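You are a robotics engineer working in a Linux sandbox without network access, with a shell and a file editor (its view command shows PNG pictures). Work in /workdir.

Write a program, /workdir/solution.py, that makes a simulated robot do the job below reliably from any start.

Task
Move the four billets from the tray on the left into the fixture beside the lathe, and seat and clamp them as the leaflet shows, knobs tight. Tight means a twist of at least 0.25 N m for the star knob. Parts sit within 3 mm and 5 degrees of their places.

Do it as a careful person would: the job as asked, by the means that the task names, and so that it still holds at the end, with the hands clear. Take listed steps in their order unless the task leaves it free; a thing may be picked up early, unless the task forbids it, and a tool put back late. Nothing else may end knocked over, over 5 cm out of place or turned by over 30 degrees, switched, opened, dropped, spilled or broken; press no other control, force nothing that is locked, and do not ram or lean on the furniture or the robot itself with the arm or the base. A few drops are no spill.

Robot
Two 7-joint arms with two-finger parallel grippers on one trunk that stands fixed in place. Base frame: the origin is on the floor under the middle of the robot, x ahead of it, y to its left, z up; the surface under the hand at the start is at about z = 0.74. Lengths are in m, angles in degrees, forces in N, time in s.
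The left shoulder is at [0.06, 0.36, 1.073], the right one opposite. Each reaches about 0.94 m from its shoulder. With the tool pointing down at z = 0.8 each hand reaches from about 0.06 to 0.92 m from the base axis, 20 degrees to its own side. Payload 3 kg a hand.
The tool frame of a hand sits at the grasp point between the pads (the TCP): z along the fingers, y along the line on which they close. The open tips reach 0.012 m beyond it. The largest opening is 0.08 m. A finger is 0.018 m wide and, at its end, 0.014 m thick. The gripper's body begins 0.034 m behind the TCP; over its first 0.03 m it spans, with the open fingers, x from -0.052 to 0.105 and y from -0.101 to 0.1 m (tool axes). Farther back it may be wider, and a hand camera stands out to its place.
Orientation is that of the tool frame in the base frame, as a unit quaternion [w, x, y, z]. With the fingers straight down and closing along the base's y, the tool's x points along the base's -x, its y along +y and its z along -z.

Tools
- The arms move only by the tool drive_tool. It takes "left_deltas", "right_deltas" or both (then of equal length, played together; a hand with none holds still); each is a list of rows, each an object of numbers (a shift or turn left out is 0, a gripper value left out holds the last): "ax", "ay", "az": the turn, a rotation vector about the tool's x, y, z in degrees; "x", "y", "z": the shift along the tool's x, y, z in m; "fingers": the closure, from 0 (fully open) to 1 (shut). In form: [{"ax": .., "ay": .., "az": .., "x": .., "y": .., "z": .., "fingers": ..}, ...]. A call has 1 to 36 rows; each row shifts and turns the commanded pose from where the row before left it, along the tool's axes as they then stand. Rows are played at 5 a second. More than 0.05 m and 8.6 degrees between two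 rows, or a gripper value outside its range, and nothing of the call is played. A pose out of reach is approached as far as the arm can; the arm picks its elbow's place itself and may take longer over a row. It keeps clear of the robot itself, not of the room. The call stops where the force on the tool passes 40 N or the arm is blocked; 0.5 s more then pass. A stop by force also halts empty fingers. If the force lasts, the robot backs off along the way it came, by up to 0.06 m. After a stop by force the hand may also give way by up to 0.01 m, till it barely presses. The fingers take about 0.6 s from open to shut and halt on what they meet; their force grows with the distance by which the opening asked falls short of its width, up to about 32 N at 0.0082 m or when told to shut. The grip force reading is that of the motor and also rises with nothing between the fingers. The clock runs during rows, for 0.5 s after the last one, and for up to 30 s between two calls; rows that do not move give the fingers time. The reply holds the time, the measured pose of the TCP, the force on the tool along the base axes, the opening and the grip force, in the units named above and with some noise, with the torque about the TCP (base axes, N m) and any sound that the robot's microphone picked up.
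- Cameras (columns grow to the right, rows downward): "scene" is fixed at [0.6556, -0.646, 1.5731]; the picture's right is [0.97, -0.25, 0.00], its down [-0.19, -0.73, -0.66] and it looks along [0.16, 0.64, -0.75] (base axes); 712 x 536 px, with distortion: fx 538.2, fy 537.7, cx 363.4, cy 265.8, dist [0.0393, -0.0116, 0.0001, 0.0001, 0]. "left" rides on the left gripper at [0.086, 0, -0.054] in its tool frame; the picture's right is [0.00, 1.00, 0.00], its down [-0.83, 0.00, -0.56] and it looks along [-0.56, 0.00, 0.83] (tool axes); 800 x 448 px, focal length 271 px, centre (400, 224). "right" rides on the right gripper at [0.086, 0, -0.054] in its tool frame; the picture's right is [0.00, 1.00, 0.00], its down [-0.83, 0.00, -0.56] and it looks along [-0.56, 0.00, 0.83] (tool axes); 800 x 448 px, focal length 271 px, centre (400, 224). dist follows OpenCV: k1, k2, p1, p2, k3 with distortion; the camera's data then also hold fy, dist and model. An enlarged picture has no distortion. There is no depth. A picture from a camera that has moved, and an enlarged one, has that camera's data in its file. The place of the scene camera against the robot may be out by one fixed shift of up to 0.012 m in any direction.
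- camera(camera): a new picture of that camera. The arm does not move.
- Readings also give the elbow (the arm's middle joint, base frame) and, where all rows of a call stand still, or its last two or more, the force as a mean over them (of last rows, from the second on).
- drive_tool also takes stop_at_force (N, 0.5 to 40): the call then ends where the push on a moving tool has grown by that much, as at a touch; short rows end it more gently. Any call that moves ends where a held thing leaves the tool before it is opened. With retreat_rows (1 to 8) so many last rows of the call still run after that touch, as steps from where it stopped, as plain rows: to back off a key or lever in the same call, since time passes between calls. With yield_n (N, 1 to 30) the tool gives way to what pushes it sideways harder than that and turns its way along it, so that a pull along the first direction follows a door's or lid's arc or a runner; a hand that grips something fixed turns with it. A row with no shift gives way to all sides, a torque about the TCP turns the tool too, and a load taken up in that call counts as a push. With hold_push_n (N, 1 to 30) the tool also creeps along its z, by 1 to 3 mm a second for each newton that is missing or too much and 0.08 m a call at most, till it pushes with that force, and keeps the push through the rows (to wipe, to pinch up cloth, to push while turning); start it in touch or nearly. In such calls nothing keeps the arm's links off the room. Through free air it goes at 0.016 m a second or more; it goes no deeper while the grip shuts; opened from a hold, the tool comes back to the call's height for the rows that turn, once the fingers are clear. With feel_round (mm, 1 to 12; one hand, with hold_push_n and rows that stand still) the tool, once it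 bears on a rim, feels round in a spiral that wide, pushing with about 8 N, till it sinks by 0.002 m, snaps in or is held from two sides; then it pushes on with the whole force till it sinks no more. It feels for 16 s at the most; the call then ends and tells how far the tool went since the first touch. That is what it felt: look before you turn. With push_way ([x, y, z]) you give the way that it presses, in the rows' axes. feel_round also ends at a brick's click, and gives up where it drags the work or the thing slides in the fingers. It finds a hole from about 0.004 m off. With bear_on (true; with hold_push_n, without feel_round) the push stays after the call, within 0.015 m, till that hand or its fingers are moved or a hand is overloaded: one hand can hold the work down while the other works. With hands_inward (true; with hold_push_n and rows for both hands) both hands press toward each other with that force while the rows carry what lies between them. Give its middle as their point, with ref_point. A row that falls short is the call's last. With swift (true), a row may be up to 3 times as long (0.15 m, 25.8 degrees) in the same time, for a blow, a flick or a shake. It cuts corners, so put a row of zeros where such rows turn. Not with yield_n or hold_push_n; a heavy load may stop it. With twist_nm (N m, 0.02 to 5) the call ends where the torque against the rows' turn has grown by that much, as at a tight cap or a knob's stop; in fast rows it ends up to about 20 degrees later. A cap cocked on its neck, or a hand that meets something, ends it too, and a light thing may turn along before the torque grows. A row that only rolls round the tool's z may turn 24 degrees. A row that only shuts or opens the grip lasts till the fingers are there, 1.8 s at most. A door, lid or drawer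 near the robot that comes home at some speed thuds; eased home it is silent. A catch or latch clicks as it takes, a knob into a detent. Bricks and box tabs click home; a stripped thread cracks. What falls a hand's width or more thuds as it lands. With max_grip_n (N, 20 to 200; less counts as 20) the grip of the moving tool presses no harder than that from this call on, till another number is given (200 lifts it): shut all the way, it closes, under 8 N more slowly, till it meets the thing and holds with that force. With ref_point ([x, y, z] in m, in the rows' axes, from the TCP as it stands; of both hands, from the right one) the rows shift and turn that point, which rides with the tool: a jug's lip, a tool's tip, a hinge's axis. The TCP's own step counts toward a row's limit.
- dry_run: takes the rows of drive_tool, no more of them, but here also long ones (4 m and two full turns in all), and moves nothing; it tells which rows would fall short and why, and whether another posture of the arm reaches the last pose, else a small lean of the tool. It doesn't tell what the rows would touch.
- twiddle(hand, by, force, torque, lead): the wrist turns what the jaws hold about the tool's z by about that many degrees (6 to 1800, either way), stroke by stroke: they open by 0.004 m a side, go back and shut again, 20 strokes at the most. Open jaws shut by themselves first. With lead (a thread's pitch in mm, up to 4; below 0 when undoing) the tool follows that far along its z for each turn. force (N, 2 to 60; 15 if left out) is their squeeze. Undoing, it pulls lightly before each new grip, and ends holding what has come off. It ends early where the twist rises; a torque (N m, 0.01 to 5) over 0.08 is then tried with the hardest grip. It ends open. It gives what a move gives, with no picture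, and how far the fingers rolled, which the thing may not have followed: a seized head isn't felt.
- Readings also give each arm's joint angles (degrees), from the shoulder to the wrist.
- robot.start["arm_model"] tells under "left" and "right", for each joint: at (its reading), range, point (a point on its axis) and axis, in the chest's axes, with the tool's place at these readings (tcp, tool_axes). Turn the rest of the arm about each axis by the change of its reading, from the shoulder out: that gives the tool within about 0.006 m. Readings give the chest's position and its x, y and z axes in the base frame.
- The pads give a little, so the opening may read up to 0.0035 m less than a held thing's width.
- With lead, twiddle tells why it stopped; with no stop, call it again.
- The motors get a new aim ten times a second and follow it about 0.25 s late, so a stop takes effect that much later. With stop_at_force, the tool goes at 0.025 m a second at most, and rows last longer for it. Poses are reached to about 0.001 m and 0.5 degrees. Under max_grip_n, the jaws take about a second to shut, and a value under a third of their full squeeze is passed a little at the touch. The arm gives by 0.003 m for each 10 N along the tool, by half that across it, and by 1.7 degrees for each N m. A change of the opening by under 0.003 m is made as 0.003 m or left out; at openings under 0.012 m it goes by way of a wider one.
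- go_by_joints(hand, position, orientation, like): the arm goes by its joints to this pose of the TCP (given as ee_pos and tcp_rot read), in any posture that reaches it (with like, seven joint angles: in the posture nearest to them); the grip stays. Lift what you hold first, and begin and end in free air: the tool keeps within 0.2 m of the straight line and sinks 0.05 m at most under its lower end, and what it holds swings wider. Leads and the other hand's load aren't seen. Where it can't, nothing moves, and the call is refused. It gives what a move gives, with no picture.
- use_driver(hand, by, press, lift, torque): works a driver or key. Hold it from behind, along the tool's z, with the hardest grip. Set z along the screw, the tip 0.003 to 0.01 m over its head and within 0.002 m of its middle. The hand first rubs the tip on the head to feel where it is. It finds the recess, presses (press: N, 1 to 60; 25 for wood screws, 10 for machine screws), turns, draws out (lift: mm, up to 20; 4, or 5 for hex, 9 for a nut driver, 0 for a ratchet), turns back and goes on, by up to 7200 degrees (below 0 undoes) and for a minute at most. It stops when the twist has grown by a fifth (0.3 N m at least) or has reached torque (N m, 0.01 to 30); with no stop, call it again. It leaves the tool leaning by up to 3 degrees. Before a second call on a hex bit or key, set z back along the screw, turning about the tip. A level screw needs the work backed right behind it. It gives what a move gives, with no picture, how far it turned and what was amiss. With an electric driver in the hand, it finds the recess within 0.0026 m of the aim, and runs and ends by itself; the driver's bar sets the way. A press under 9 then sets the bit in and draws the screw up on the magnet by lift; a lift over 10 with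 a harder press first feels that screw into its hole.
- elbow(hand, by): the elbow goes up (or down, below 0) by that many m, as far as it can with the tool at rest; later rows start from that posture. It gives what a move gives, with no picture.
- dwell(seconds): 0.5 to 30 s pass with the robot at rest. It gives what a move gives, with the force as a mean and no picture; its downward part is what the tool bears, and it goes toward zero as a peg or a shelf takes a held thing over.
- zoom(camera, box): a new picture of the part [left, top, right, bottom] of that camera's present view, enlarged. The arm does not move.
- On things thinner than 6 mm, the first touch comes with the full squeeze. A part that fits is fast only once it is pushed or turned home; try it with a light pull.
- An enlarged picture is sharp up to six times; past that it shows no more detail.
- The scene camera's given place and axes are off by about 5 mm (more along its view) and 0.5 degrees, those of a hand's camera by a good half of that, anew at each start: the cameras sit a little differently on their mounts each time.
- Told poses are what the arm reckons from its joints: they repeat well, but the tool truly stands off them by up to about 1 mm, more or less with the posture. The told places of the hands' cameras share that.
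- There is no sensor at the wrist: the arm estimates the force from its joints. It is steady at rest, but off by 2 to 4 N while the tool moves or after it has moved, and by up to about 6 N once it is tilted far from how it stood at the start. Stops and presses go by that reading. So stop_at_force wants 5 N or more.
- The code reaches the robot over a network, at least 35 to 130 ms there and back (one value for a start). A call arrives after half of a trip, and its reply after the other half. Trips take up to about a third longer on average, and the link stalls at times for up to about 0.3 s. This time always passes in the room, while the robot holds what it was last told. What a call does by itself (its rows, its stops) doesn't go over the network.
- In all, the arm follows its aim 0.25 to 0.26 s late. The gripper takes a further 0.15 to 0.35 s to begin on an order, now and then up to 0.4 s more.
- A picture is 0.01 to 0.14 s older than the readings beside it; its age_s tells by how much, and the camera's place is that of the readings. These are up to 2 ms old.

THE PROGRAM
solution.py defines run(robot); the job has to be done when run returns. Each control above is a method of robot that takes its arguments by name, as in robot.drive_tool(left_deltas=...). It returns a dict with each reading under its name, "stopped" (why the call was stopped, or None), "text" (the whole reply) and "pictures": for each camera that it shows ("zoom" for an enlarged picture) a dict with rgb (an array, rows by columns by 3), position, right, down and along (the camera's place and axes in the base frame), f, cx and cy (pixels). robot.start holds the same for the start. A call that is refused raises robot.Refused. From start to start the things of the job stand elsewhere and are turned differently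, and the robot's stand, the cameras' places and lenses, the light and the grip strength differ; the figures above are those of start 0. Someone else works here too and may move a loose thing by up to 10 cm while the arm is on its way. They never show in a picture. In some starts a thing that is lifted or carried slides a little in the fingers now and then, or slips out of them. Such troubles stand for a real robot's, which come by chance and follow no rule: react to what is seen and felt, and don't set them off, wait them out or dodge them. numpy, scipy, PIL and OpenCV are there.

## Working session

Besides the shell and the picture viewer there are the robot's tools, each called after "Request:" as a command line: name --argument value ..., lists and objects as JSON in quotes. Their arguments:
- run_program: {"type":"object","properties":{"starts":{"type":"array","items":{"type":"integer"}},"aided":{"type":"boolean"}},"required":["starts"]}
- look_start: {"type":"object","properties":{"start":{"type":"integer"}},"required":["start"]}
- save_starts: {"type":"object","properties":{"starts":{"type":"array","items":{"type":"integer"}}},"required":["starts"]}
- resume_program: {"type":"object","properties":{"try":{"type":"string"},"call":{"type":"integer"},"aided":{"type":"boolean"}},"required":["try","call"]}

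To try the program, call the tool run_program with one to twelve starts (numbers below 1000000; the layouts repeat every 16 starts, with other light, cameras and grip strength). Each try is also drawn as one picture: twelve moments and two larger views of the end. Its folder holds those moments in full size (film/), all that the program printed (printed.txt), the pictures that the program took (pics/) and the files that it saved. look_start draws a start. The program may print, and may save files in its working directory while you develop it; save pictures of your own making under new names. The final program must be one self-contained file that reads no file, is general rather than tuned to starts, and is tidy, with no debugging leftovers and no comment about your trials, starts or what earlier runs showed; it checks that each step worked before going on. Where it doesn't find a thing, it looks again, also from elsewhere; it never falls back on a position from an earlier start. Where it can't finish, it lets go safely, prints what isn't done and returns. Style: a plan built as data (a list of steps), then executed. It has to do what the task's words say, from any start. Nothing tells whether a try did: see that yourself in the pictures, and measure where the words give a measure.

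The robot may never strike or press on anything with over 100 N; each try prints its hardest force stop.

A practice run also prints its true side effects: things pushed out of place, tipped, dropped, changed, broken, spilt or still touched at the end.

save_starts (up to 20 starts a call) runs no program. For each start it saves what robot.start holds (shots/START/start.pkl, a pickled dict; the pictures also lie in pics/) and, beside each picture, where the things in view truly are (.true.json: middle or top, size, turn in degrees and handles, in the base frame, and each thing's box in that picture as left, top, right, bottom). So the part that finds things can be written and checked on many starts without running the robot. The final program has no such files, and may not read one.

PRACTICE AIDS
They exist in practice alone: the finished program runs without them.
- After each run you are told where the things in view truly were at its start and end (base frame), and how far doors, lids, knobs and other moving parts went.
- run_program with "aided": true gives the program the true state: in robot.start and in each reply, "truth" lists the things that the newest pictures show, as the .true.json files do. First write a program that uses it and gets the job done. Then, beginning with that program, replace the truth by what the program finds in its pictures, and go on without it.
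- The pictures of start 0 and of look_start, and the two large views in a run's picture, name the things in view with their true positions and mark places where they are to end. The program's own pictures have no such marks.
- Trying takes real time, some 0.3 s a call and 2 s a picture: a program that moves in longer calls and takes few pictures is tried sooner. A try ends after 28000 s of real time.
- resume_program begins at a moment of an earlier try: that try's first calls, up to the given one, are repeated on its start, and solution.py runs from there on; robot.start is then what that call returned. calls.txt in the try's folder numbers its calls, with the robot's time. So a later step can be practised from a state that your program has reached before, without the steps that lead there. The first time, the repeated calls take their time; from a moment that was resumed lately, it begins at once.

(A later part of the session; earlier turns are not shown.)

Request:
run_program --starts '[130,131,132,133,134,135,136,137,138,139,140,141]'

```text
start 130: the program ran to its end; ended at 1154 s after 612 calls; force stops 0; side effects: none; picture: runs/048_start130/film.png
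truly, at the start (base frame, m): black seat bush middle [0.631, 0.185, 0.754], turned -88.0 degrees; long aluminium billet middle [0.709, 0.417, 0.781], turned -122.0 degrees; black seat bush middle [0.827, 0.157, 0.754], turned -82.0 degrees; long aluminium billet middle [0.737, 0.299, 0.781], turned -122.0 degrees; strap clamp middle [0.788, -0.27, 0.759], turned -100.0 degrees; bronze seat bush middle [0.709, 0.181, 0.754], turned -102.0 degrees; short brass billet middle [0.663, 0.344, 0.775], turned -122.0 degrees; bronze seat bush middle [0.918, 0.181, 0.754], turned -109.0 degrees; short brass billet middle [0.782, 0.372, 0.775], turned -122.0 degrees; strap clamp middle [0.777, -0.339, 0.759], turned -100.0 degrees; star knob middle [0.666, -0.263, 0.753], turned -81.0 degrees; star knob middle [0.619, -0.363, 0.753], turned -76.0 degrees; strap rest middle [0.783, -0.304, 0.748], turned -100.0 degrees
truly, at the end (base frame, m): black seat bush middle [0.828, -0.001, 0.766], turned -119.0 degrees; long aluminium billet middle [0.828, -0.001, 0.789], turned -121.0 degrees; black seat bush middle [0.732, 0.0, 0.766], turned -127.0 degrees; long aluminium billet middle [0.732, 0.0, 0.789], turned -91.0 degrees; strap clamp middle [0.779, -0.1, 0.817], turned -90.0 degrees; bronze seat bush middle [0.828, -0.1, 0.766], turned -165.0 degrees; short brass billet middle [0.828, -0.101, 0.782], turned 133.0 degrees; bronze seat bush middle [0.732, -0.1, 0.766], turned -109.0 degrees; short brass billet middle [0.732, -0.1, 0.782], turned -166.0 degrees; strap clamp middle [0.78, 0.0, 0.83], turned -90.0 degrees; star knob middle [0.78, 0.0, 0.854], turned -102.0 degrees; star knob middle [0.78, -0.1, 0.841], turned -99.0 degrees; blue billet tray middle [0.723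, 0.358, 0.75], turned -122.0 degrees; strap rest middle [0.783, -0.304, 0.748], turned -100.0 degrees
done: seat the far left black seat bush
done: seat the near left black seat bush
done: seat the far right bronze seat bush
done: seat the near right bronze seat bush
done: seat the far left long aluminium billet
done: seat the near left long aluminium billet
done: seat the far right short brass billet
done: seat the near right short brass billet
done: seat the left strap clamp
done: seat the right strap clamp
done: seat the left star knob
done: tighten the left star knob
done: seat the right star knob
done: tighten the right star knob

start 131: the program ran to its end; ended at 1288 s after 652 calls; force stops 0; side effects: none; picture: runs/048_start131/film.png
truly, at the start (base frame, m): black seat bush middle [0.63, 0.158, 0.754], turned -83.0 degrees; long aluminium billet middle [0.717, 0.347, 0.781], turned -53.0 degrees; black seat bush middle [0.804, 0.125, 0.754], turned -105.0 degrees; long aluminium billet middle [0.837, 0.33, 0.781], turned -53.0 degrees; strap clamp middle [0.784, -0.31, 0.759], turned -82.0 degrees; bronze seat bush middle [0.605, 0.03, 0.754], turned -116.0 degrees; short brass billet middle [0.769, 0.278, 0.775], turned -53.0 degrees; bronze seat bush middle [0.891, 0.117, 0.754], turned -116.0 degrees; short brass billet middle [0.786, 0.399, 0.775], turned -53.0 degrees; strap clamp middle [0.793, -0.379, 0.759], turned -82.0 degrees; star knob middle [0.616, -0.195, 0.753], turned -95.0 degrees; star knob middle [0.705, -0.248, 0.753], turned -67.0 degrees; strap rest middle [0.789, -0.345, 0.748], turned -82.0 degrees; blue billet tray middle [0.777, 0.339, 0.75], turned -53.0 degrees
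truly, at the end (base frame, m): black seat bush middle [0.828, 0.0, 0.766], turned -24.0 degrees; long aluminium billet middle [0.829, 0.0, 0.789], turned -53.0 degrees; black seat bush middle [0.732, 0.0, 0.766], turned -136.0 degrees; long aluminium billet middle [0.732, 0.0, 0.789], turned -54.0 degrees; strap clamp middle [0.78, -0.1, 0.817], turned -90.0 degrees; bronze seat bush middle [0.828, -0.1, 0.766], turned 138.0 degrees; short brass billet middle [0.732, -0.1, 0.782], turned -38.0 degrees; bronze seat bush middle [0.732, -0.1, 0.766], turned -101.0 degrees; short brass billet middle [0.828, -0.1, 0.782], turned 156.0 degrees; strap clamp middle [0.78, -0.001, 0.83], turned -90.0 degrees; star knob middle [0.78, 0.0, 0.854], turned -108.0 degrees; star knob middle [0.78, -0.1, 0.841], turned -105.0 degrees; blue billet tray middle [0.777, 0.339, 0.75], turned -53.0 degrees; strap rest middle [0.789, -0.345, 0.748], turned -82.0 degrees
done: seat the far left black seat bush
done: seat the near left black seat bush
done: seat the far right bronze seat bush
done: seat the near right bronze seat bush
done: seat the far left long aluminium billet
seat the near left long aluminium billet: the left arm stopped in row 5 (left hand): the held thing left the tool; the commanded pose is now the measured one
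seat the near left long aluminium billet: the long aluminium billet is not where it should be
done: seat the near left long aluminium billet
done: seat the far right short brass billet
done: seat the near right short brass billet
done: seat the left strap clamp
done: seat the right strap clamp
done: seat the left star knob
done: tighten the left star knob
done: seat the right star knob
done: tighten the right star knob

start 132: the program ran to its end; ended at 1236 s after 641 calls; force stops 0; side effects: none; picture: runs/048_start132/film.png
truly, at the start (base frame, m): black seat bush middle [0.604, 0.143, 0.754], turned -71.0 degrees; long aluminium billet middle [0.711, 0.399, 0.781], turned -126.0 degrees; black seat bush middle [0.74, 0.15, 0.754], turned -65.0 degrees; long aluminium billet middle [0.729, 0.279, 0.781], turned -126.0 degrees; strap clamp middle [0.854, -0.326, 0.759], turned -127.0 degrees; bronze seat bush middle [0.619, 0.043, 0.754], turned -96.0 degrees; short brass billet middle [0.66, 0.33, 0.775], turned -126.0 degrees; bronze seat bush middle [0.915, 0.172, 0.754], turned -126.0 degrees; short brass billet middle [0.78, 0.348, 0.775], turned -126.0 degrees; strap clamp middle [0.813, -0.382, 0.759], turned -127.0 degrees; star knob middle [0.658, -0.213, 0.753], turned -53.0 degrees; star knob middle [0.621, -0.347, 0.753], turned -97.0 degrees; blue billet tray middle [0.72, 0.339, 0.75], turned -126.0 degrees; strap rest middle [0.834, -0.354, 0.748], turned -127.0 degrees
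truly, at the end (base frame, m): black seat bush middle [0.828, 0.0, 0.766], turned -162.0 degrees; long aluminium billet middle [0.828, -0.001, 0.789], turned -126.0 degrees; black seat bush middle [0.732, -0.001, 0.766], turned -96.0 degrees; long aluminium billet middle [0.732, -0.001, 0.789], turned -97.0 degrees; strap clamp middle [0.78, -0.1, 0.817], turned -90.0 degrees; bronze seat bush middle [0.828, -0.1, 0.766], turned 161.0 degrees; short brass billet middle [0.828, -0.101, 0.782], turned 144.0 degrees; bronze seat bush middle [0.732, -0.1, 0.766], turned -177.0 degrees; short brass billet middle [0.732, -0.1, 0.782], turned -172.0 degrees; strap clamp middle [0.78, 0.0, 0.83], turned -90.0 degrees; star knob middle [0.78, -0.1, 0.841], turned -101.0 degrees; star knob middle [0.78, 0.0, 0.854], turned -109.0 degrees; blue billet tray middle [0.72, 0.339, 0.75], turned -126.0 degrees
done: seat the far left black seat bush
done: seat the near left black seat bush
done: seat the far right bronze seat bush
seat the near right bronze seat bush: the left arm stopped in row 12 (left hand): the held thing left the tool; the commanded pose is now the measured one
done: seat the near right bronze seat bush
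done: seat the far left long aluminium billet
done: seat the near left long aluminium billet
done: seat the far right short brass billet
done: seat the near right short brass billet
done: seat the left strap clamp
done: seat the right strap clamp
done: seat the left star knob
done: tighten the left star knob
done: seat the right star knob
done: tighten the right star knob

start 133: the program ran to its end; ended at 1248 s after 646 calls; force stops 0; side effects: none; picture: runs/048_start133/film.png
truly, at the start (base frame, m): black seat bush middle [0.596, 0.122, 0.754], turned -85.0 degrees; long aluminium billet middle [0.737, 0.374, 0.781], turned -114.0 degrees; black seat bush middle [0.804, 0.144, 0.754], turned -83.0 degrees; long aluminium billet middle [0.781, 0.26, 0.781], turned -114.0 degrees; strap clamp middle [0.804, -0.24, 0.759], turned -63.0 degrees; bronze seat bush middle [0.709, 0.123, 0.754], turned -108.0 degrees; short brass billet middle [0.702, 0.295, 0.775], turned -114.0 degrees; bronze seat bush middle [0.896, 0.148, 0.754], turned -96.0 degrees; short brass billet middle [0.816, 0.339, 0.775], turned -114.0 degrees; strap clamp middle [0.835, -0.302, 0.759], turned -63.0 degrees; star knob middle [0.648, -0.223, 0.753], turned -112.0 degrees; star knob middle [0.787, -0.412, 0.753], turned -117.0 degrees; blue billet tray middle [0.759, 0.317, 0.75], turned -114.0 degrees; strap rest middle [0.819, -0.271, 0.748], turned -63.0 degrees
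truly, at the end (base frame, m): black seat bush middle [0.828, 0.0, 0.766], turned -86.0 degrees; long aluminium billet middle [0.829, 0.0, 0.789], turned -114.0 degrees; black seat bush middle [0.732, 0.0, 0.766], turned -119.0 degrees; long aluminium billet middle [0.733, 0.0, 0.789], turned -83.0 degrees; strap clamp middle [0.78, -0.101, 0.817], turned -90.0 degrees; bronze seat bush middle [0.828, -0.1, 0.766], turned -153.0 degrees; short brass billet middle [0.828, -0.1, 0.782], turned 142.0 degrees; bronze seat bush middle [0.732, -0.1, 0.766], turned -82.0 degrees; short brass billet middle [0.732, -0.1, 0.782], turned -159.0 degrees; strap clamp middle [0.78, 0.0, 0.83], turned -90.0 degrees; star knob middle [0.78, 0.0, 0.854], turned -167.0 degrees; star knob middle [0.78, -0.1, 0.841], turned -108.0 degrees; blue billet tray middle [0.759, 0.317, 0.75], turned -114.0 degrees
done: seat the far left black seat bush
seat the near left black seat bush: the left arm stopped in row 6 (left hand): the held thing left the tool; the commanded pose is now the measured one
seat the near left black seat bush: the left arm stopped in row 9 (left hand): the held thing left the tool; the commanded pose is now the measured one
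done: seat the near left black seat bush
done: seat the far right bronze seat bush
done: seat the near right bronze seat bush
done: seat the far left long aluminium billet
done: seat the near left long aluminium billet
done: seat the far right short brass billet
done: seat the near right short brass billet
done: seat the left strap clamp
done: seat the right strap clamp
done: seat the left star knob
done: tighten the left star knob
done: seat the right star knob
done: tighten the right star knob

start 134: the program ran to its end; ended at 1146 s after 612 calls; force stops 0; side effects: none; picture: runs/048_start134/film.png
truly, at the start (base frame, m): black seat bush middle [0.607, 0.145, 0.754], turned -111.0 degrees; long aluminium billet middle [0.691, 0.364, 0.781], turned -77.0 degrees; black seat bush middle [0.814, 0.154, 0.754], turned -82.0 degrees; long aluminium billet middle [0.794, 0.299, 0.781], turned -77.0 degrees; strap clamp middle [0.848, -0.247, 0.759], turned -82.0 degrees; bronze seat bush middle [0.731, 0.117, 0.754], turned -102.0 degrees; short brass billet middle [0.71, 0.28, 0.775], turned -77.0 degrees; bronze seat bush middle [0.899, 0.169, 0.754], turned -68.0 degrees; short brass billet middle [0.775, 0.383, 0.775], turned -77.0 degrees; strap clamp middle [0.857, -0.317, 0.759], turned -82.0 degrees; star knob middle [0.719, -0.253, 0.753], turned -72.0 degrees; star knob middle [0.634, -0.247, 0.753], turned -115.0 degrees; blue billet tray middle [0.742, 0.332, 0.75], turned -77.0 degrees; strap rest middle [0.853, -0.282, 0.748], turned -82.0 degrees
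truly, at the end (base frame, m): black seat bush middle [0.828, 0.0, 0.766], turned -52.0 degrees; long aluminium billet middle [0.829, 0.0, 0.789], turned -77.0 degrees; black seat bush middle [0.732, 0.0, 0.766], turned -112.0 degrees; long aluminium billet middle [0.732, 0.0, 0.789], turned -47.0 degrees; strap clamp middle [0.78, -0.101, 0.817], turned -90.0 degrees; bronze seat bush middle [0.828, -0.1, 0.766], turned -146.0 degrees; short brass billet middle [0.828, -0.1, 0.782], turned -168.0 degrees; bronze seat bush middle [0.732, -0.1, 0.766], turned -53.0 degrees; short brass billet middle [0.731, -0.1, 0.782], turned -121.0 degrees; strap clamp middle [0.78, 0.0, 0.83], turned -90.0 degrees; star knob middle [0.78, 0.0, 0.854], turned -109.0 degrees; star knob middle [0.78, -0.1, 0.841], turned -167.0 degrees; blue billet tray middle [0.742, 0.332, 0.75], turned -77.0 degrees
done: seat the far left black seat bush
done: seat the near left black seat bush
done: seat the far right bronze seat bush
done: seat the near right bronze seat bush
done: seat the far left long aluminium billet
done: seat the near left long aluminium billet
seat the far right short brass billet: the left arm stopped in row 19 (left hand): the held thing left the tool; the commanded pose is now the measured one
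done: seat the far right short brass billet
done: seat the near right short brass billet
done: seat the left strap clamp
done: seat the right strap clamp
done: seat the left star knob
done: tighten the left star knob
done: seat the right star knob
done: tighten the right star knob

start 135: the program ran to its end; ended at 1115 s after 593 calls; force stops 0; side effects: none; picture: runs/048_start135/film.png
truly, at the start (base frame, m): black seat bush middle [0.612, 0.128, 0.754], turned -126.0 degrees; long aluminium billet middle [0.762, 0.347, 0.781], turned -96.0 degrees; black seat bush middle [0.782, 0.119, 0.754], turned -106.0 degrees; long aluminium billet middle [0.839, 0.254, 0.781], turned -96.0 degrees; strap clamp middle [0.898, -0.308, 0.759], turned -124.0 degrees; bronze seat bush middle [0.617, 0.015, 0.754], turned -97.0 degrees; short brass billet middle [0.754, 0.262, 0.775], turned -96.0 degrees; bronze seat bush middle [0.877, 0.142, 0.754], turned -84.0 degrees; short brass billet middle [0.847, 0.339, 0.775], turned -96.0 degrees; strap clamp middle [0.859, -0.366, 0.759], turned -124.0 degrees; star knob middle [0.751, -0.284, 0.753], turned -53.0 degrees; star knob middle [0.588, -0.322, 0.753], turned -95.0 degrees; blue billet tray middle [0.8, 0.301, 0.75], turned -96.0 degrees
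truly, at the end (base frame, m): black seat bush middle [0.828, 0.0, 0.766], turned -66.0 degrees; long aluminium billet middle [0.828, 0.0, 0.789], turned -95.0 degrees; black seat bush middle [0.732, 0.0, 0.766], turned -76.0 degrees; long aluminium billet middle [0.733, 0.0, 0.789], turned -125.0 degrees; strap clamp middle [0.78, -0.1, 0.817], turned -90.0 degrees; bronze seat bush middle [0.828, -0.1, 0.766], turned 158.0 degrees; short brass billet middle [0.828, -0.1, 0.782], turned 159.0 degrees; bronze seat bush middle [0.732, -0.1, 0.766], turned -55.0 degrees; short brass billet middle [0.732, -0.1, 0.782], turned -140.0 degrees; strap clamp middle [0.78, 0.0, 0.83], turned -90.0 degrees; star knob middle [0.78, -0.1, 0.841], turned -46.0 degrees; star knob middle [0.78, 0.0, 0.854], turned -105.0 degrees
done: seat the far left black seat bush
done: seat the near left black seat bush
done: seat the far right bronze seat bush
done: seat the near right bronze seat bush
done: seat the far left long aluminium billet
done: seat the near left long aluminium billet
done: seat the far right short brass billet
done: seat the near right short brass billet
done: seat the left strap clamp
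done: seat the right strap clamp
done: seat the left star knob
done: tighten the left star knob
done: seat the right star knob
done: tighten the right star knob

start 136: the program ran to its end; ended at 1151 s after 599 calls; force stops 0; side effects: none; picture: runs/048_start136/film.png
truly, at the start (base frame, m): black seat bush middle [0.713, 0.168, 0.754], turned -92.0 degrees; long aluminium billet middle [0.649, 0.388, 0.781], turned -66.0 degrees; black seat bush middle [0.789, 0.125, 0.754], turned -101.0 degrees; long aluminium billet middle [0.762, 0.343, 0.781], turned -66.0 degrees; strap clamp middle [0.873, -0.259, 0.759], turned -119.0 degrees; bronze seat bush middle [0.629, 0.067, 0.754], turned -113.0 degrees; short brass billet middle [0.683, 0.309, 0.775], turned -66.0 degrees; bronze seat bush middle [0.892, 0.195, 0.754], turned -55.0 degrees; short brass billet middle [0.727, 0.422, 0.775], turned -66.0 degrees; strap clamp middle [0.84, -0.32, 0.759], turned -119.0 degrees; star knob middle [0.62, -0.179, 0.753], turned -64.0 degrees; star knob middle [0.68, -0.375, 0.753], turned -113.0 degrees; blue billet tray middle [0.705, 0.365, 0.75], turned -66.0 degrees
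truly, at the end (base frame, m): black seat bush middle [0.732, 0.0, 0.766], turned -61.0 degrees; long aluminium billet middle [0.829, 0.0, 0.789], turned -66.0 degrees; black seat bush middle [0.828, 0.0, 0.766], turned -41.0 degrees; long aluminium billet middle [0.733, 0.0, 0.789], turned -36.0 degrees; strap clamp middle [0.78, -0.1, 0.817], turned -90.0 degrees; bronze seat bush middle [0.828, -0.1, 0.766], turned 142.0 degrees; short brass billet middle [0.732, -0.1, 0.782], turned -51.0 degrees; bronze seat bush middle [0.732, -0.1, 0.766], turned -40.0 degrees; short brass billet middle [0.827, -0.1, 0.782], turned 172.0 degrees; strap clamp middle [0.78, 0.0, 0.83], turned -90.0 degrees; star knob middle [0.78, 0.0, 0.854], turned -110.0 degrees; star knob middle [0.78, -0.1, 0.841], turned -106.0 degrees; blue billet tray middle [0.705, 0.365, 0.75], turned -66.0 degrees
done: seat the far left black seat bush
done: seat the near left black seat bush
done: seat the far right bronze seat bush
done: seat the near right bronze seat bush
done: seat the far left long aluminium billet
done: seat the near left long aluminium billet
done: seat the far right short brass billet
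done: seat the near right short brass billet
done: seat the left strap clamp
done: seat the right strap clamp
done: seat the left star knob
done: tighten the left star knob
done: seat the right star knob
done: tighten the right star knob

start 137: the program ran to its end; ended at 1116 s after 613 calls; force stops 0; side effects: none; picture: runs/048_start137/film.png
truly, at the start (base frame, m): black seat bush middle [0.627, 0.124, 0.754], turned -103.0 degrees; long aluminium billet middle [0.72, 0.38, 0.781], turned -98.0 degrees; black seat bush middle [0.803, 0.158, 0.754], turned -91.0 degrees; long aluminium billet middle [0.793, 0.283, 0.781], turned -98.0 degrees; strap clamp middle [0.812, -0.282, 0.759], turned -89.0 degrees; bronze seat bush middle [0.716, 0.145, 0.754], turned -58.0 degrees; short brass billet middle [0.708, 0.295, 0.775], turned -98.0 degrees; bronze seat bush middle [0.885, 0.141, 0.754], turned -113.0 degrees; short brass billet middle [0.805, 0.368, 0.775], turned -98.0 degrees; strap clamp middle [0.814, -0.352, 0.759], turned -89.0 degrees; star knob middle [0.625, -0.135, 0.753], turned -108.0 degrees; star knob middle [0.653, -0.243, 0.753], turned -62.0 degrees; blue billet tray middle [0.757, 0.331, 0.75], turned -98.0 degrees; strap rest middle [0.813, -0.317, 0.748], turned -89.0 degrees
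truly, at the end (base frame, m): black seat bush middle [0.828, 0.0, 0.766], turned 166.0 degrees; long aluminium billet middle [0.829, 0.0, 0.789], turned -99.0 degrees; black seat bush middle [0.732, 0.0, 0.766], turned -122.0 degrees; long aluminium billet middle [0.732, -0.001, 0.789], turned -68.0 degrees; strap clamp middle [0.78, -0.1, 0.817], turned -90.0 degrees; bronze seat bush middle [0.828, -0.101, 0.766], turned -103.0 degrees; short brass billet middle [0.828, -0.101, 0.782], turned 156.0 degrees; bronze seat bush middle [0.732, -0.1, 0.766], turned -98.0 degrees; short brass billet middle [0.733, -0.101, 0.782], turned -143.0 degrees; strap clamp middle [0.78, 0.0, 0.83], turned -90.0 degrees; star knob middle [0.78, -0.1, 0.841], turned -106.0 degrees; star knob middle [0.78, 0.0, 0.854], turned -110.0 degrees; blue billet tray middle [0.757, 0.331, 0.75], turned -98.0 degrees
done: seat the far left black seat bush
done: seat the near left black seat bush
done: seat the far right bronze seat bush
done: seat the near right bronze seat bush
done: seat the far left long aluminium billet
done: seat the near left long aluminium billet
done: seat the far right short brass billet
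done: seat the near right short brass billet
done: seat the left strap clamp
done: seat the right strap clamp
done: seat the left star knob
done: tighten the left star knob
done: seat the right star knob
done: tighten the right star knob

start 138: the program ran to its end; ended at 1096 s after 583 calls; force stops 0; side effects: none; picture: runs/048_start138/film.png
truly, at the start (base frame, m): black seat bush middle [0.606, 0.14, 0.754], turned -87.0 degrees; long aluminium billet middle [0.719, 0.41, 0.781], turned -94.0 degrees; black seat bush middle [0.768, 0.126, 0.754], turned -87.0 degrees; long aluminium billet middle [0.798, 0.318, 0.781], turned -94.0 degrees; strap clamp middle [0.851, -0.252, 0.759], turned -124.0 degrees; bronze seat bush middle [0.596, 0.015, 0.754], turned -91.0 degrees; short brass billet middle [0.712, 0.325, 0.775], turned -94.0 degrees; bronze seat bush middle [0.891, 0.116, 0.754], turned -71.0 degrees; short brass billet middle [0.805, 0.404, 0.775], turned -94.0 degrees; strap clamp middle [0.812, -0.31, 0.759], turned -124.0 degrees; star knob middle [0.684, -0.277, 0.753], turned -57.0 degrees; star knob middle [0.697, -0.398, 0.753], turned -102.0 degrees; strap rest middle [0.832, -0.281, 0.748], turned -124.0 degrees
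truly, at the end (base frame, m): black seat bush middle [0.828, 0.0, 0.766], turned -27.0 degrees; long aluminium billet middle [0.829, -0.001, 0.789], turned -94.0 degrees; black seat bush middle [0.732, -0.001, 0.766], turned -55.0 degrees; long aluminium billet middle [0.732, -0.001, 0.789], turned -65.0 degrees; strap clamp middle [0.78, -0.1, 0.817], turned -90.0 degrees; bronze seat bush middle [0.828, -0.1, 0.766], turned -135.0 degrees; short brass billet middle [0.828, -0.101, 0.782], turned 160.0 degrees; bronze seat bush middle [0.732, -0.1, 0.766], turned -57.0 degrees; short brass billet middle [0.732, -0.1, 0.782], turned -139.0 degrees; strap clamp middle [0.78, 0.0, 0.83], turned -90.0 degrees; star knob middle [0.78, -0.1, 0.841], turned -108.0 degrees; star knob middle [0.78, 0.0, 0.854], turned -115.0 degrees; blue billet tray middle [0.759, 0.364, 0.75], turned -94.0 degrees
done: seat the far left black seat bush
done: seat the near left black seat bush
done: seat the far right bronze seat bush
done: seat the near right bronze seat bush
done: seat the far left long aluminium billet
done: seat the near left long aluminium billet
done: seat the far right short brass billet
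done: seat the near right short brass billet
done: seat the left strap clamp
done: seat the right strap clamp
done: seat the left star knob
done: tighten the left star knob
done: seat the right star knob
done: tighten the right star knob

start 139: the program ran to its end; ended at 1234 s after 641 calls; force stops 0; side effects: none; picture: runs/048_start139/film.png
truly, at the start (base frame, m): black seat bush middle [0.701, 0.158, 0.754], turned -74.0 degrees; long aluminium billet middle [0.652, 0.383, 0.781], turned -77.0 degrees; black seat bush middle [0.826, 0.129, 0.754], turned -79.0 degrees; long aluminium billet middle [0.756, 0.319, 0.781], turned -77.0 degrees; strap clamp middle [0.813, -0.331, 0.759], turned -91.0 degrees; bronze seat bush middle [0.601, 0.029, 0.754], turned -87.0 degrees; short brass billet middle [0.672, 0.299, 0.775], turned -77.0 degrees; bronze seat bush middle [0.903, 0.094, 0.754], turned -94.0 degrees; short brass billet middle [0.736, 0.403, 0.775], turned -77.0 degrees; strap clamp middle [0.812, -0.401, 0.759], turned -91.0 degrees; star knob middle [0.608, -0.27, 0.753], turned -78.0 degrees; star knob middle [0.692, -0.405, 0.753], turned -83.0 degrees; blue billet tray middle [0.704, 0.351, 0.75], turned -77.0 degrees
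truly, at the end (base frame, m): black seat bush middle [0.828, 0.0, 0.766], turned -108.0 degrees; long aluminium billet middle [0.829, 0.0, 0.789], turned -73.0 degrees; black seat bush middle [0.732, 0.0, 0.766], turned -124.0 degrees; long aluminium billet middle [0.732, -0.001, 0.789], turned -47.0 degrees; strap clamp middle [0.781, -0.1, 0.817], turned -90.0 degrees; bronze seat bush middle [0.828, -0.1, 0.766], turned 169.0 degrees; short brass billet middle [0.732, -0.1, 0.782], turned -61.0 degrees; bronze seat bush middle [0.732, -0.1, 0.766], turned -96.0 degrees; short brass billet middle [0.828, -0.1, 0.782], turned 119.0 degrees; strap clamp middle [0.78, 0.0, 0.83], turned -90.0 degrees; star knob middle [0.78, 0.0, 0.854], turned -110.0 degrees; star knob middle [0.78, -0.1, 0.841], turned -106.0 degrees; blue billet tray middle [0.704, 0.351, 0.75], turned -77.0 degrees
seat the far left black seat bush: the right arm stopped in row 5 (right hand): the held thing left the tool; the commanded pose is now the measured one
done: seat the far left black seat bush
done: seat the near left black seat bush
done: seat the far right bronze seat bush
done: seat the near right bronze seat bush
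seat the far left long aluminium billet: the left arm stopped in row 5 (left hand): the held thing left the tool; the commanded pose is now the measured one
done: seat the far left long aluminium billet
done: seat the near left long aluminium billet
done: seat the far right short brass billet
done: seat the near right short brass billet
done: seat the left strap clamp
done: seat the right strap clamp
done: seat the left star knob
done: tighten the left star knob
done: seat the right star knob
done: tighten the right star knob

start 140: the program ran to its end; ended at 1247 s after 633 calls; force stops 0; side effects: none; picture: runs/048_start140/film.png
truly, at the start (base frame, m): black seat bush middle [0.601, 0.166, 0.754], turned -101.0 degrees; long aluminium billet middle [0.71, 0.339, 0.781], turned -88.0 degrees; black seat bush middle [0.804, 0.127, 0.754], turned -86.0 degrees; long aluminium billet middle [0.799, 0.257, 0.781], turned -88.0 degrees; strap clamp middle [0.838, -0.218, 0.759], turned -76.0 degrees; bronze seat bush middle [0.731, 0.112, 0.754], turned -82.0 degrees; short brass billet middle [0.714, 0.254, 0.775], turned -88.0 degrees; bronze seat bush middle [0.885, 0.102, 0.754], turned -117.0 degrees; short brass billet middle [0.796, 0.343, 0.775], turned -88.0 degrees; strap clamp middle [0.855, -0.286, 0.759], turned -76.0 degrees; star knob middle [0.627, -0.174, 0.753], turned -116.0 degrees; star knob middle [0.765, -0.35, 0.753], turned -89.0 degrees; strap rest middle [0.846, -0.252, 0.748], turned -76.0 degrees; blue billet tray middle [0.755, 0.298, 0.75], turned -88.0 degrees
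truly, at the end (base frame, m): black seat bush middle [0.828, 0.0, 0.766], turned 152.0 degrees; long aluminium billet middle [0.828, -0.001, 0.789], turned -88.0 degrees; black seat bush middle [0.732, 0.0, 0.766], turned -116.0 degrees; long aluminium billet middle [0.733, 0.0, 0.789], turned -57.0 degrees; strap clamp middle [0.78, -0.1, 0.817], turned -90.0 degrees; bronze seat bush middle [0.828, -0.1, 0.766], turned -127.0 degrees; short brass billet middle [0.828, -0.1, 0.782], turned 168.0 degrees; bronze seat bush middle [0.732, -0.1, 0.766], turned -118.0 degrees; short brass billet middle [0.732, -0.1, 0.782], turned -133.0 degrees; strap clamp middle [0.78, 0.0, 0.83], turned -90.0 degrees; star knob middle [0.78, -0.1, 0.841], turned -167.0 degrees; star knob middle [0.78, 0.0, 0.854], turned -111.0 degrees; blue billet tray middle [0.755, 0.298, 0.75], turned -88.0 degrees
seat the far left black seat bush: the black seat bush is not where it should be
done: seat the far left black seat bush
done: seat the near left black seat bush
done: seat the far right bronze seat bush
done: seat the near right bronze seat bush
done: seat the far left long aluminium billet
done: seat the near left long aluminium billet
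done: seat the far right short brass billet
done: seat the near right short brass billet
done: seat the left strap clamp
done: seat the right strap clamp
done: seat the left star knob
done: tighten the left star knob
done: seat the right star knob
done: tighten the right star knob

start 141: the program ran to its end; ended at 1120 s after 598 calls; force stops 0; side effects: none; picture: runs/048_start141/film.png
truly, at the start (base frame, m): black seat bush middle [0.629, 0.168, 0.754], turned -119.0 degrees; long aluminium billet middle [0.671, 0.366, 0.781], turned -77.0 degrees; black seat bush middle [0.803, 0.166, 0.754], turned -103.0 degrees; long aluminium billet middle [0.775, 0.301, 0.781], turned -77.0 degrees; strap clamp middle [0.894, -0.295, 0.759], turned -122.0 degrees; bronze seat bush middle [0.716, 0.135, 0.754], turned -70.0 degrees; short brass billet middle [0.691, 0.282, 0.775], turned -77.0 degrees; bronze seat bush middle [0.912, 0.181, 0.754], turned -115.0 degrees; short brass billet middle [0.755, 0.385, 0.775], turned -77.0 degrees; strap clamp middle [0.857, -0.354, 0.759], turned -122.0 degrees; star knob middle [0.599, -0.216, 0.753], turned -66.0 degrees; star knob middle [0.715, -0.411, 0.753], turned -52.0 degrees; blue billet tray middle [0.723, 0.334, 0.75], turned -77.0 degrees
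truly, at the end (base frame, m): black seat bush middle [0.828, 0.0, 0.766], turned -44.0 degrees; long aluminium billet middle [0.828, 0.0, 0.789], turned -77.0 degrees; black seat bush middle [0.732, 0.0, 0.766], turned -73.0 degrees; long aluminium billet middle [0.732, -0.001, 0.789], turned -47.0 degrees; strap clamp middle [0.781, -0.1, 0.817], turned -90.0 degrees; bronze seat bush middle [0.828, -0.1, 0.766], turned -130.0 degrees; short brass billet middle [0.828, -0.1, 0.782], turned 178.0 degrees; bronze seat bush middle [0.732, -0.1, 0.766], turned -130.0 degrees; short brass billet middle [0.733, -0.1, 0.782], turned -122.0 degrees; strap clamp middle [0.78, -0.001, 0.83], turned -90.0 degrees; star knob middle [0.78, 0.0, 0.854], turned -114.0 degrees; star knob middle [0.78, -0.1, 0.841], turned -44.0 degrees; blue billet tray middle [0.723, 0.334, 0.75], turned -77.0 degrees
done: seat the far left black seat bush
done: seat the near left black seat bush
done: seat the far right bronze seat bush
done: seat the near right bronze seat bush
done: seat the far left long aluminium billet
done: seat the near left long aluminium billet
done: seat the far right short brass billet
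done: seat the near right short brass billet
done: seat the left strap clamp
done: seat the right strap clamp
done: seat the left star knob
done: tighten the left star knob
done: seat the right star knob
done: tighten the right star knob
```

View /workdir/runs/048_start131/film.png

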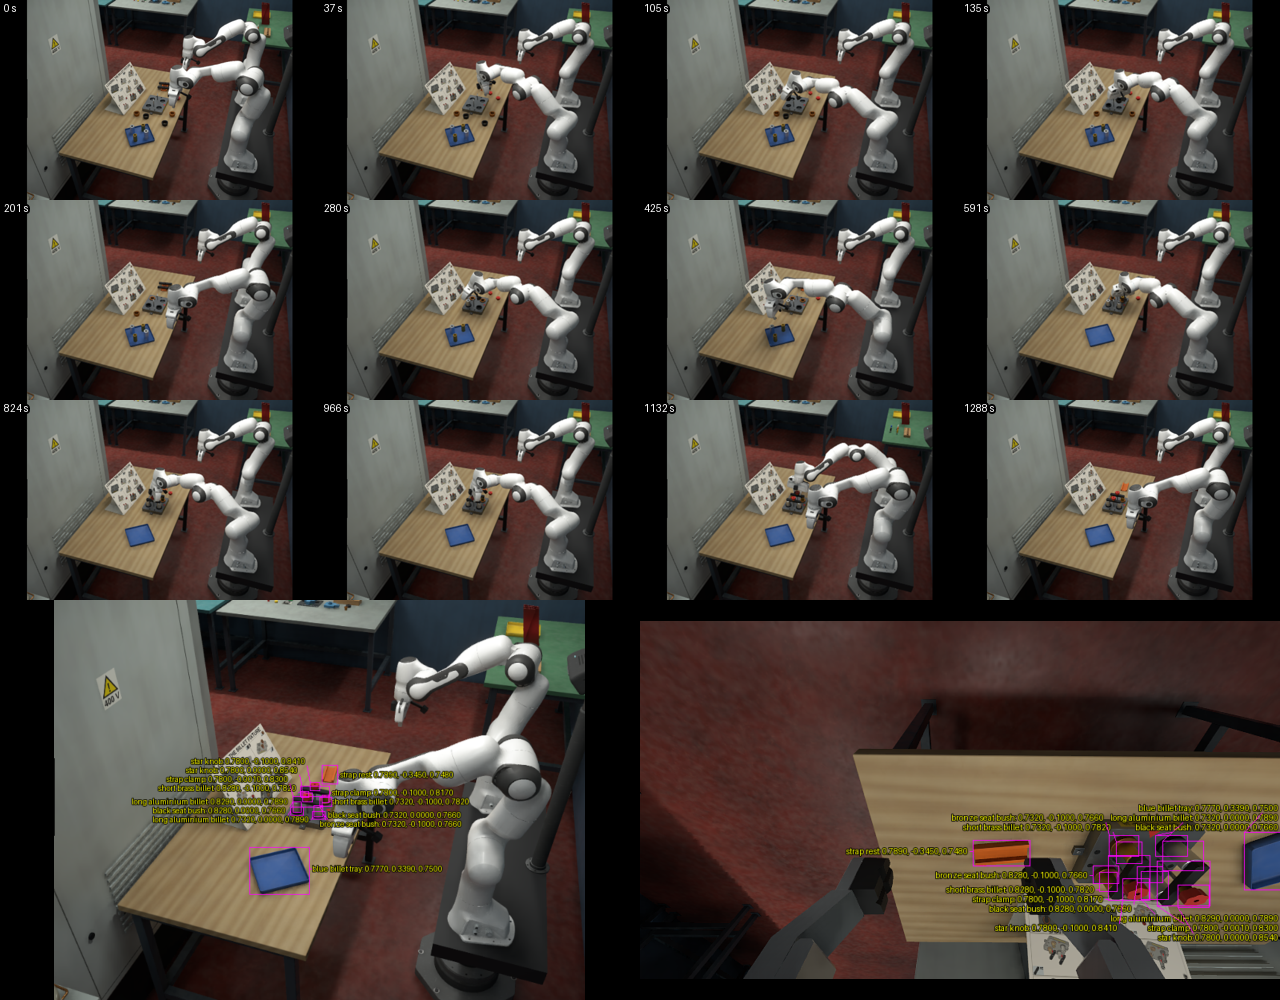

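```bash
cd /workdir && ls runs/048_start131 runs/048_start131/film && head -5 runs/048_start131/calls.txt && grep -c . runs/048_start131/calls.txt && tail -12 runs/048_start131/calls.txt | cut -c1-300; cmp solution.py tmp/solution_048.py && echo same
```

```text
runs/048_start131:
calls.txt
film
film.png
pics
printed.txt
solution.py

runs/048_start131/film:
00_0s.png
01_37s.png
02_105s.png
03_135s.png
04_201s.png
05_280s.png
06_425s.png
07_591s.png
08_824s.png
09_966s.png
10_1132s.png
11_1288s.png
1 3.2 s drive_tool
2 5.8 s drive_tool
3 5.9 s camera
4 8.8 s drive_tool
5 8.8 s camera
652
641 1271.3 s drive_tool
642 1272.0 s drive_tool
643 1273.0 s drive_tool
644 1273.8 s drive_tool
645 1274.6 s drive_tool
646 1275.4 s drive_tool
647 1276.2 s drive_tool
648 1278.0 s drive_tool
649 1280.0 s drive_tool
650 1280.1 s camera
651 1282.1 s drive_tool
652 1287.7 s drive_tool
same
```

```bash
cd /workdir && python - <<'E'
import glob,cv2,numpy as np
tiles=[]
for s in range(130,142):
    f=sorted(glob.glob(f'runs/048_start{s}/pics/*.png'))[-1]
    im=cv2.imread(f); h,w=im.shape[:2]
    im=cv2.resize(im[20:380,160:640],(400,300),interpolation=cv2.INTER_AREA)
    cv2.putText(im,str(s),(5,20),0,0.7,(0,255,255),2); tiles.append(im)
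cv2.imwrite('tmp/final12.png',np.vstack([np.hstack(tiles[i:i+4]) for i in (0,4,8)]))
E
grep -c "left the tool" runs/048_start1*/printed.txt
```

```text
runs/048_start130/printed.txt:0
runs/048_start131/printed.txt:1
runs/048_start132/printed.txt:1
runs/048_start133/printed.txt:2
runs/048_start134/printed.txt:1
runs/048_start135/printed.txt:0
runs/048_start136/printed.txt:0
runs/048_start137/printed.txt:0
runs/048_start138/printed.txt:0
runs/048_start139/printed.txt:2
runs/048_start140/printed.txt:0
runs/048_start141/printed.txt:0
```

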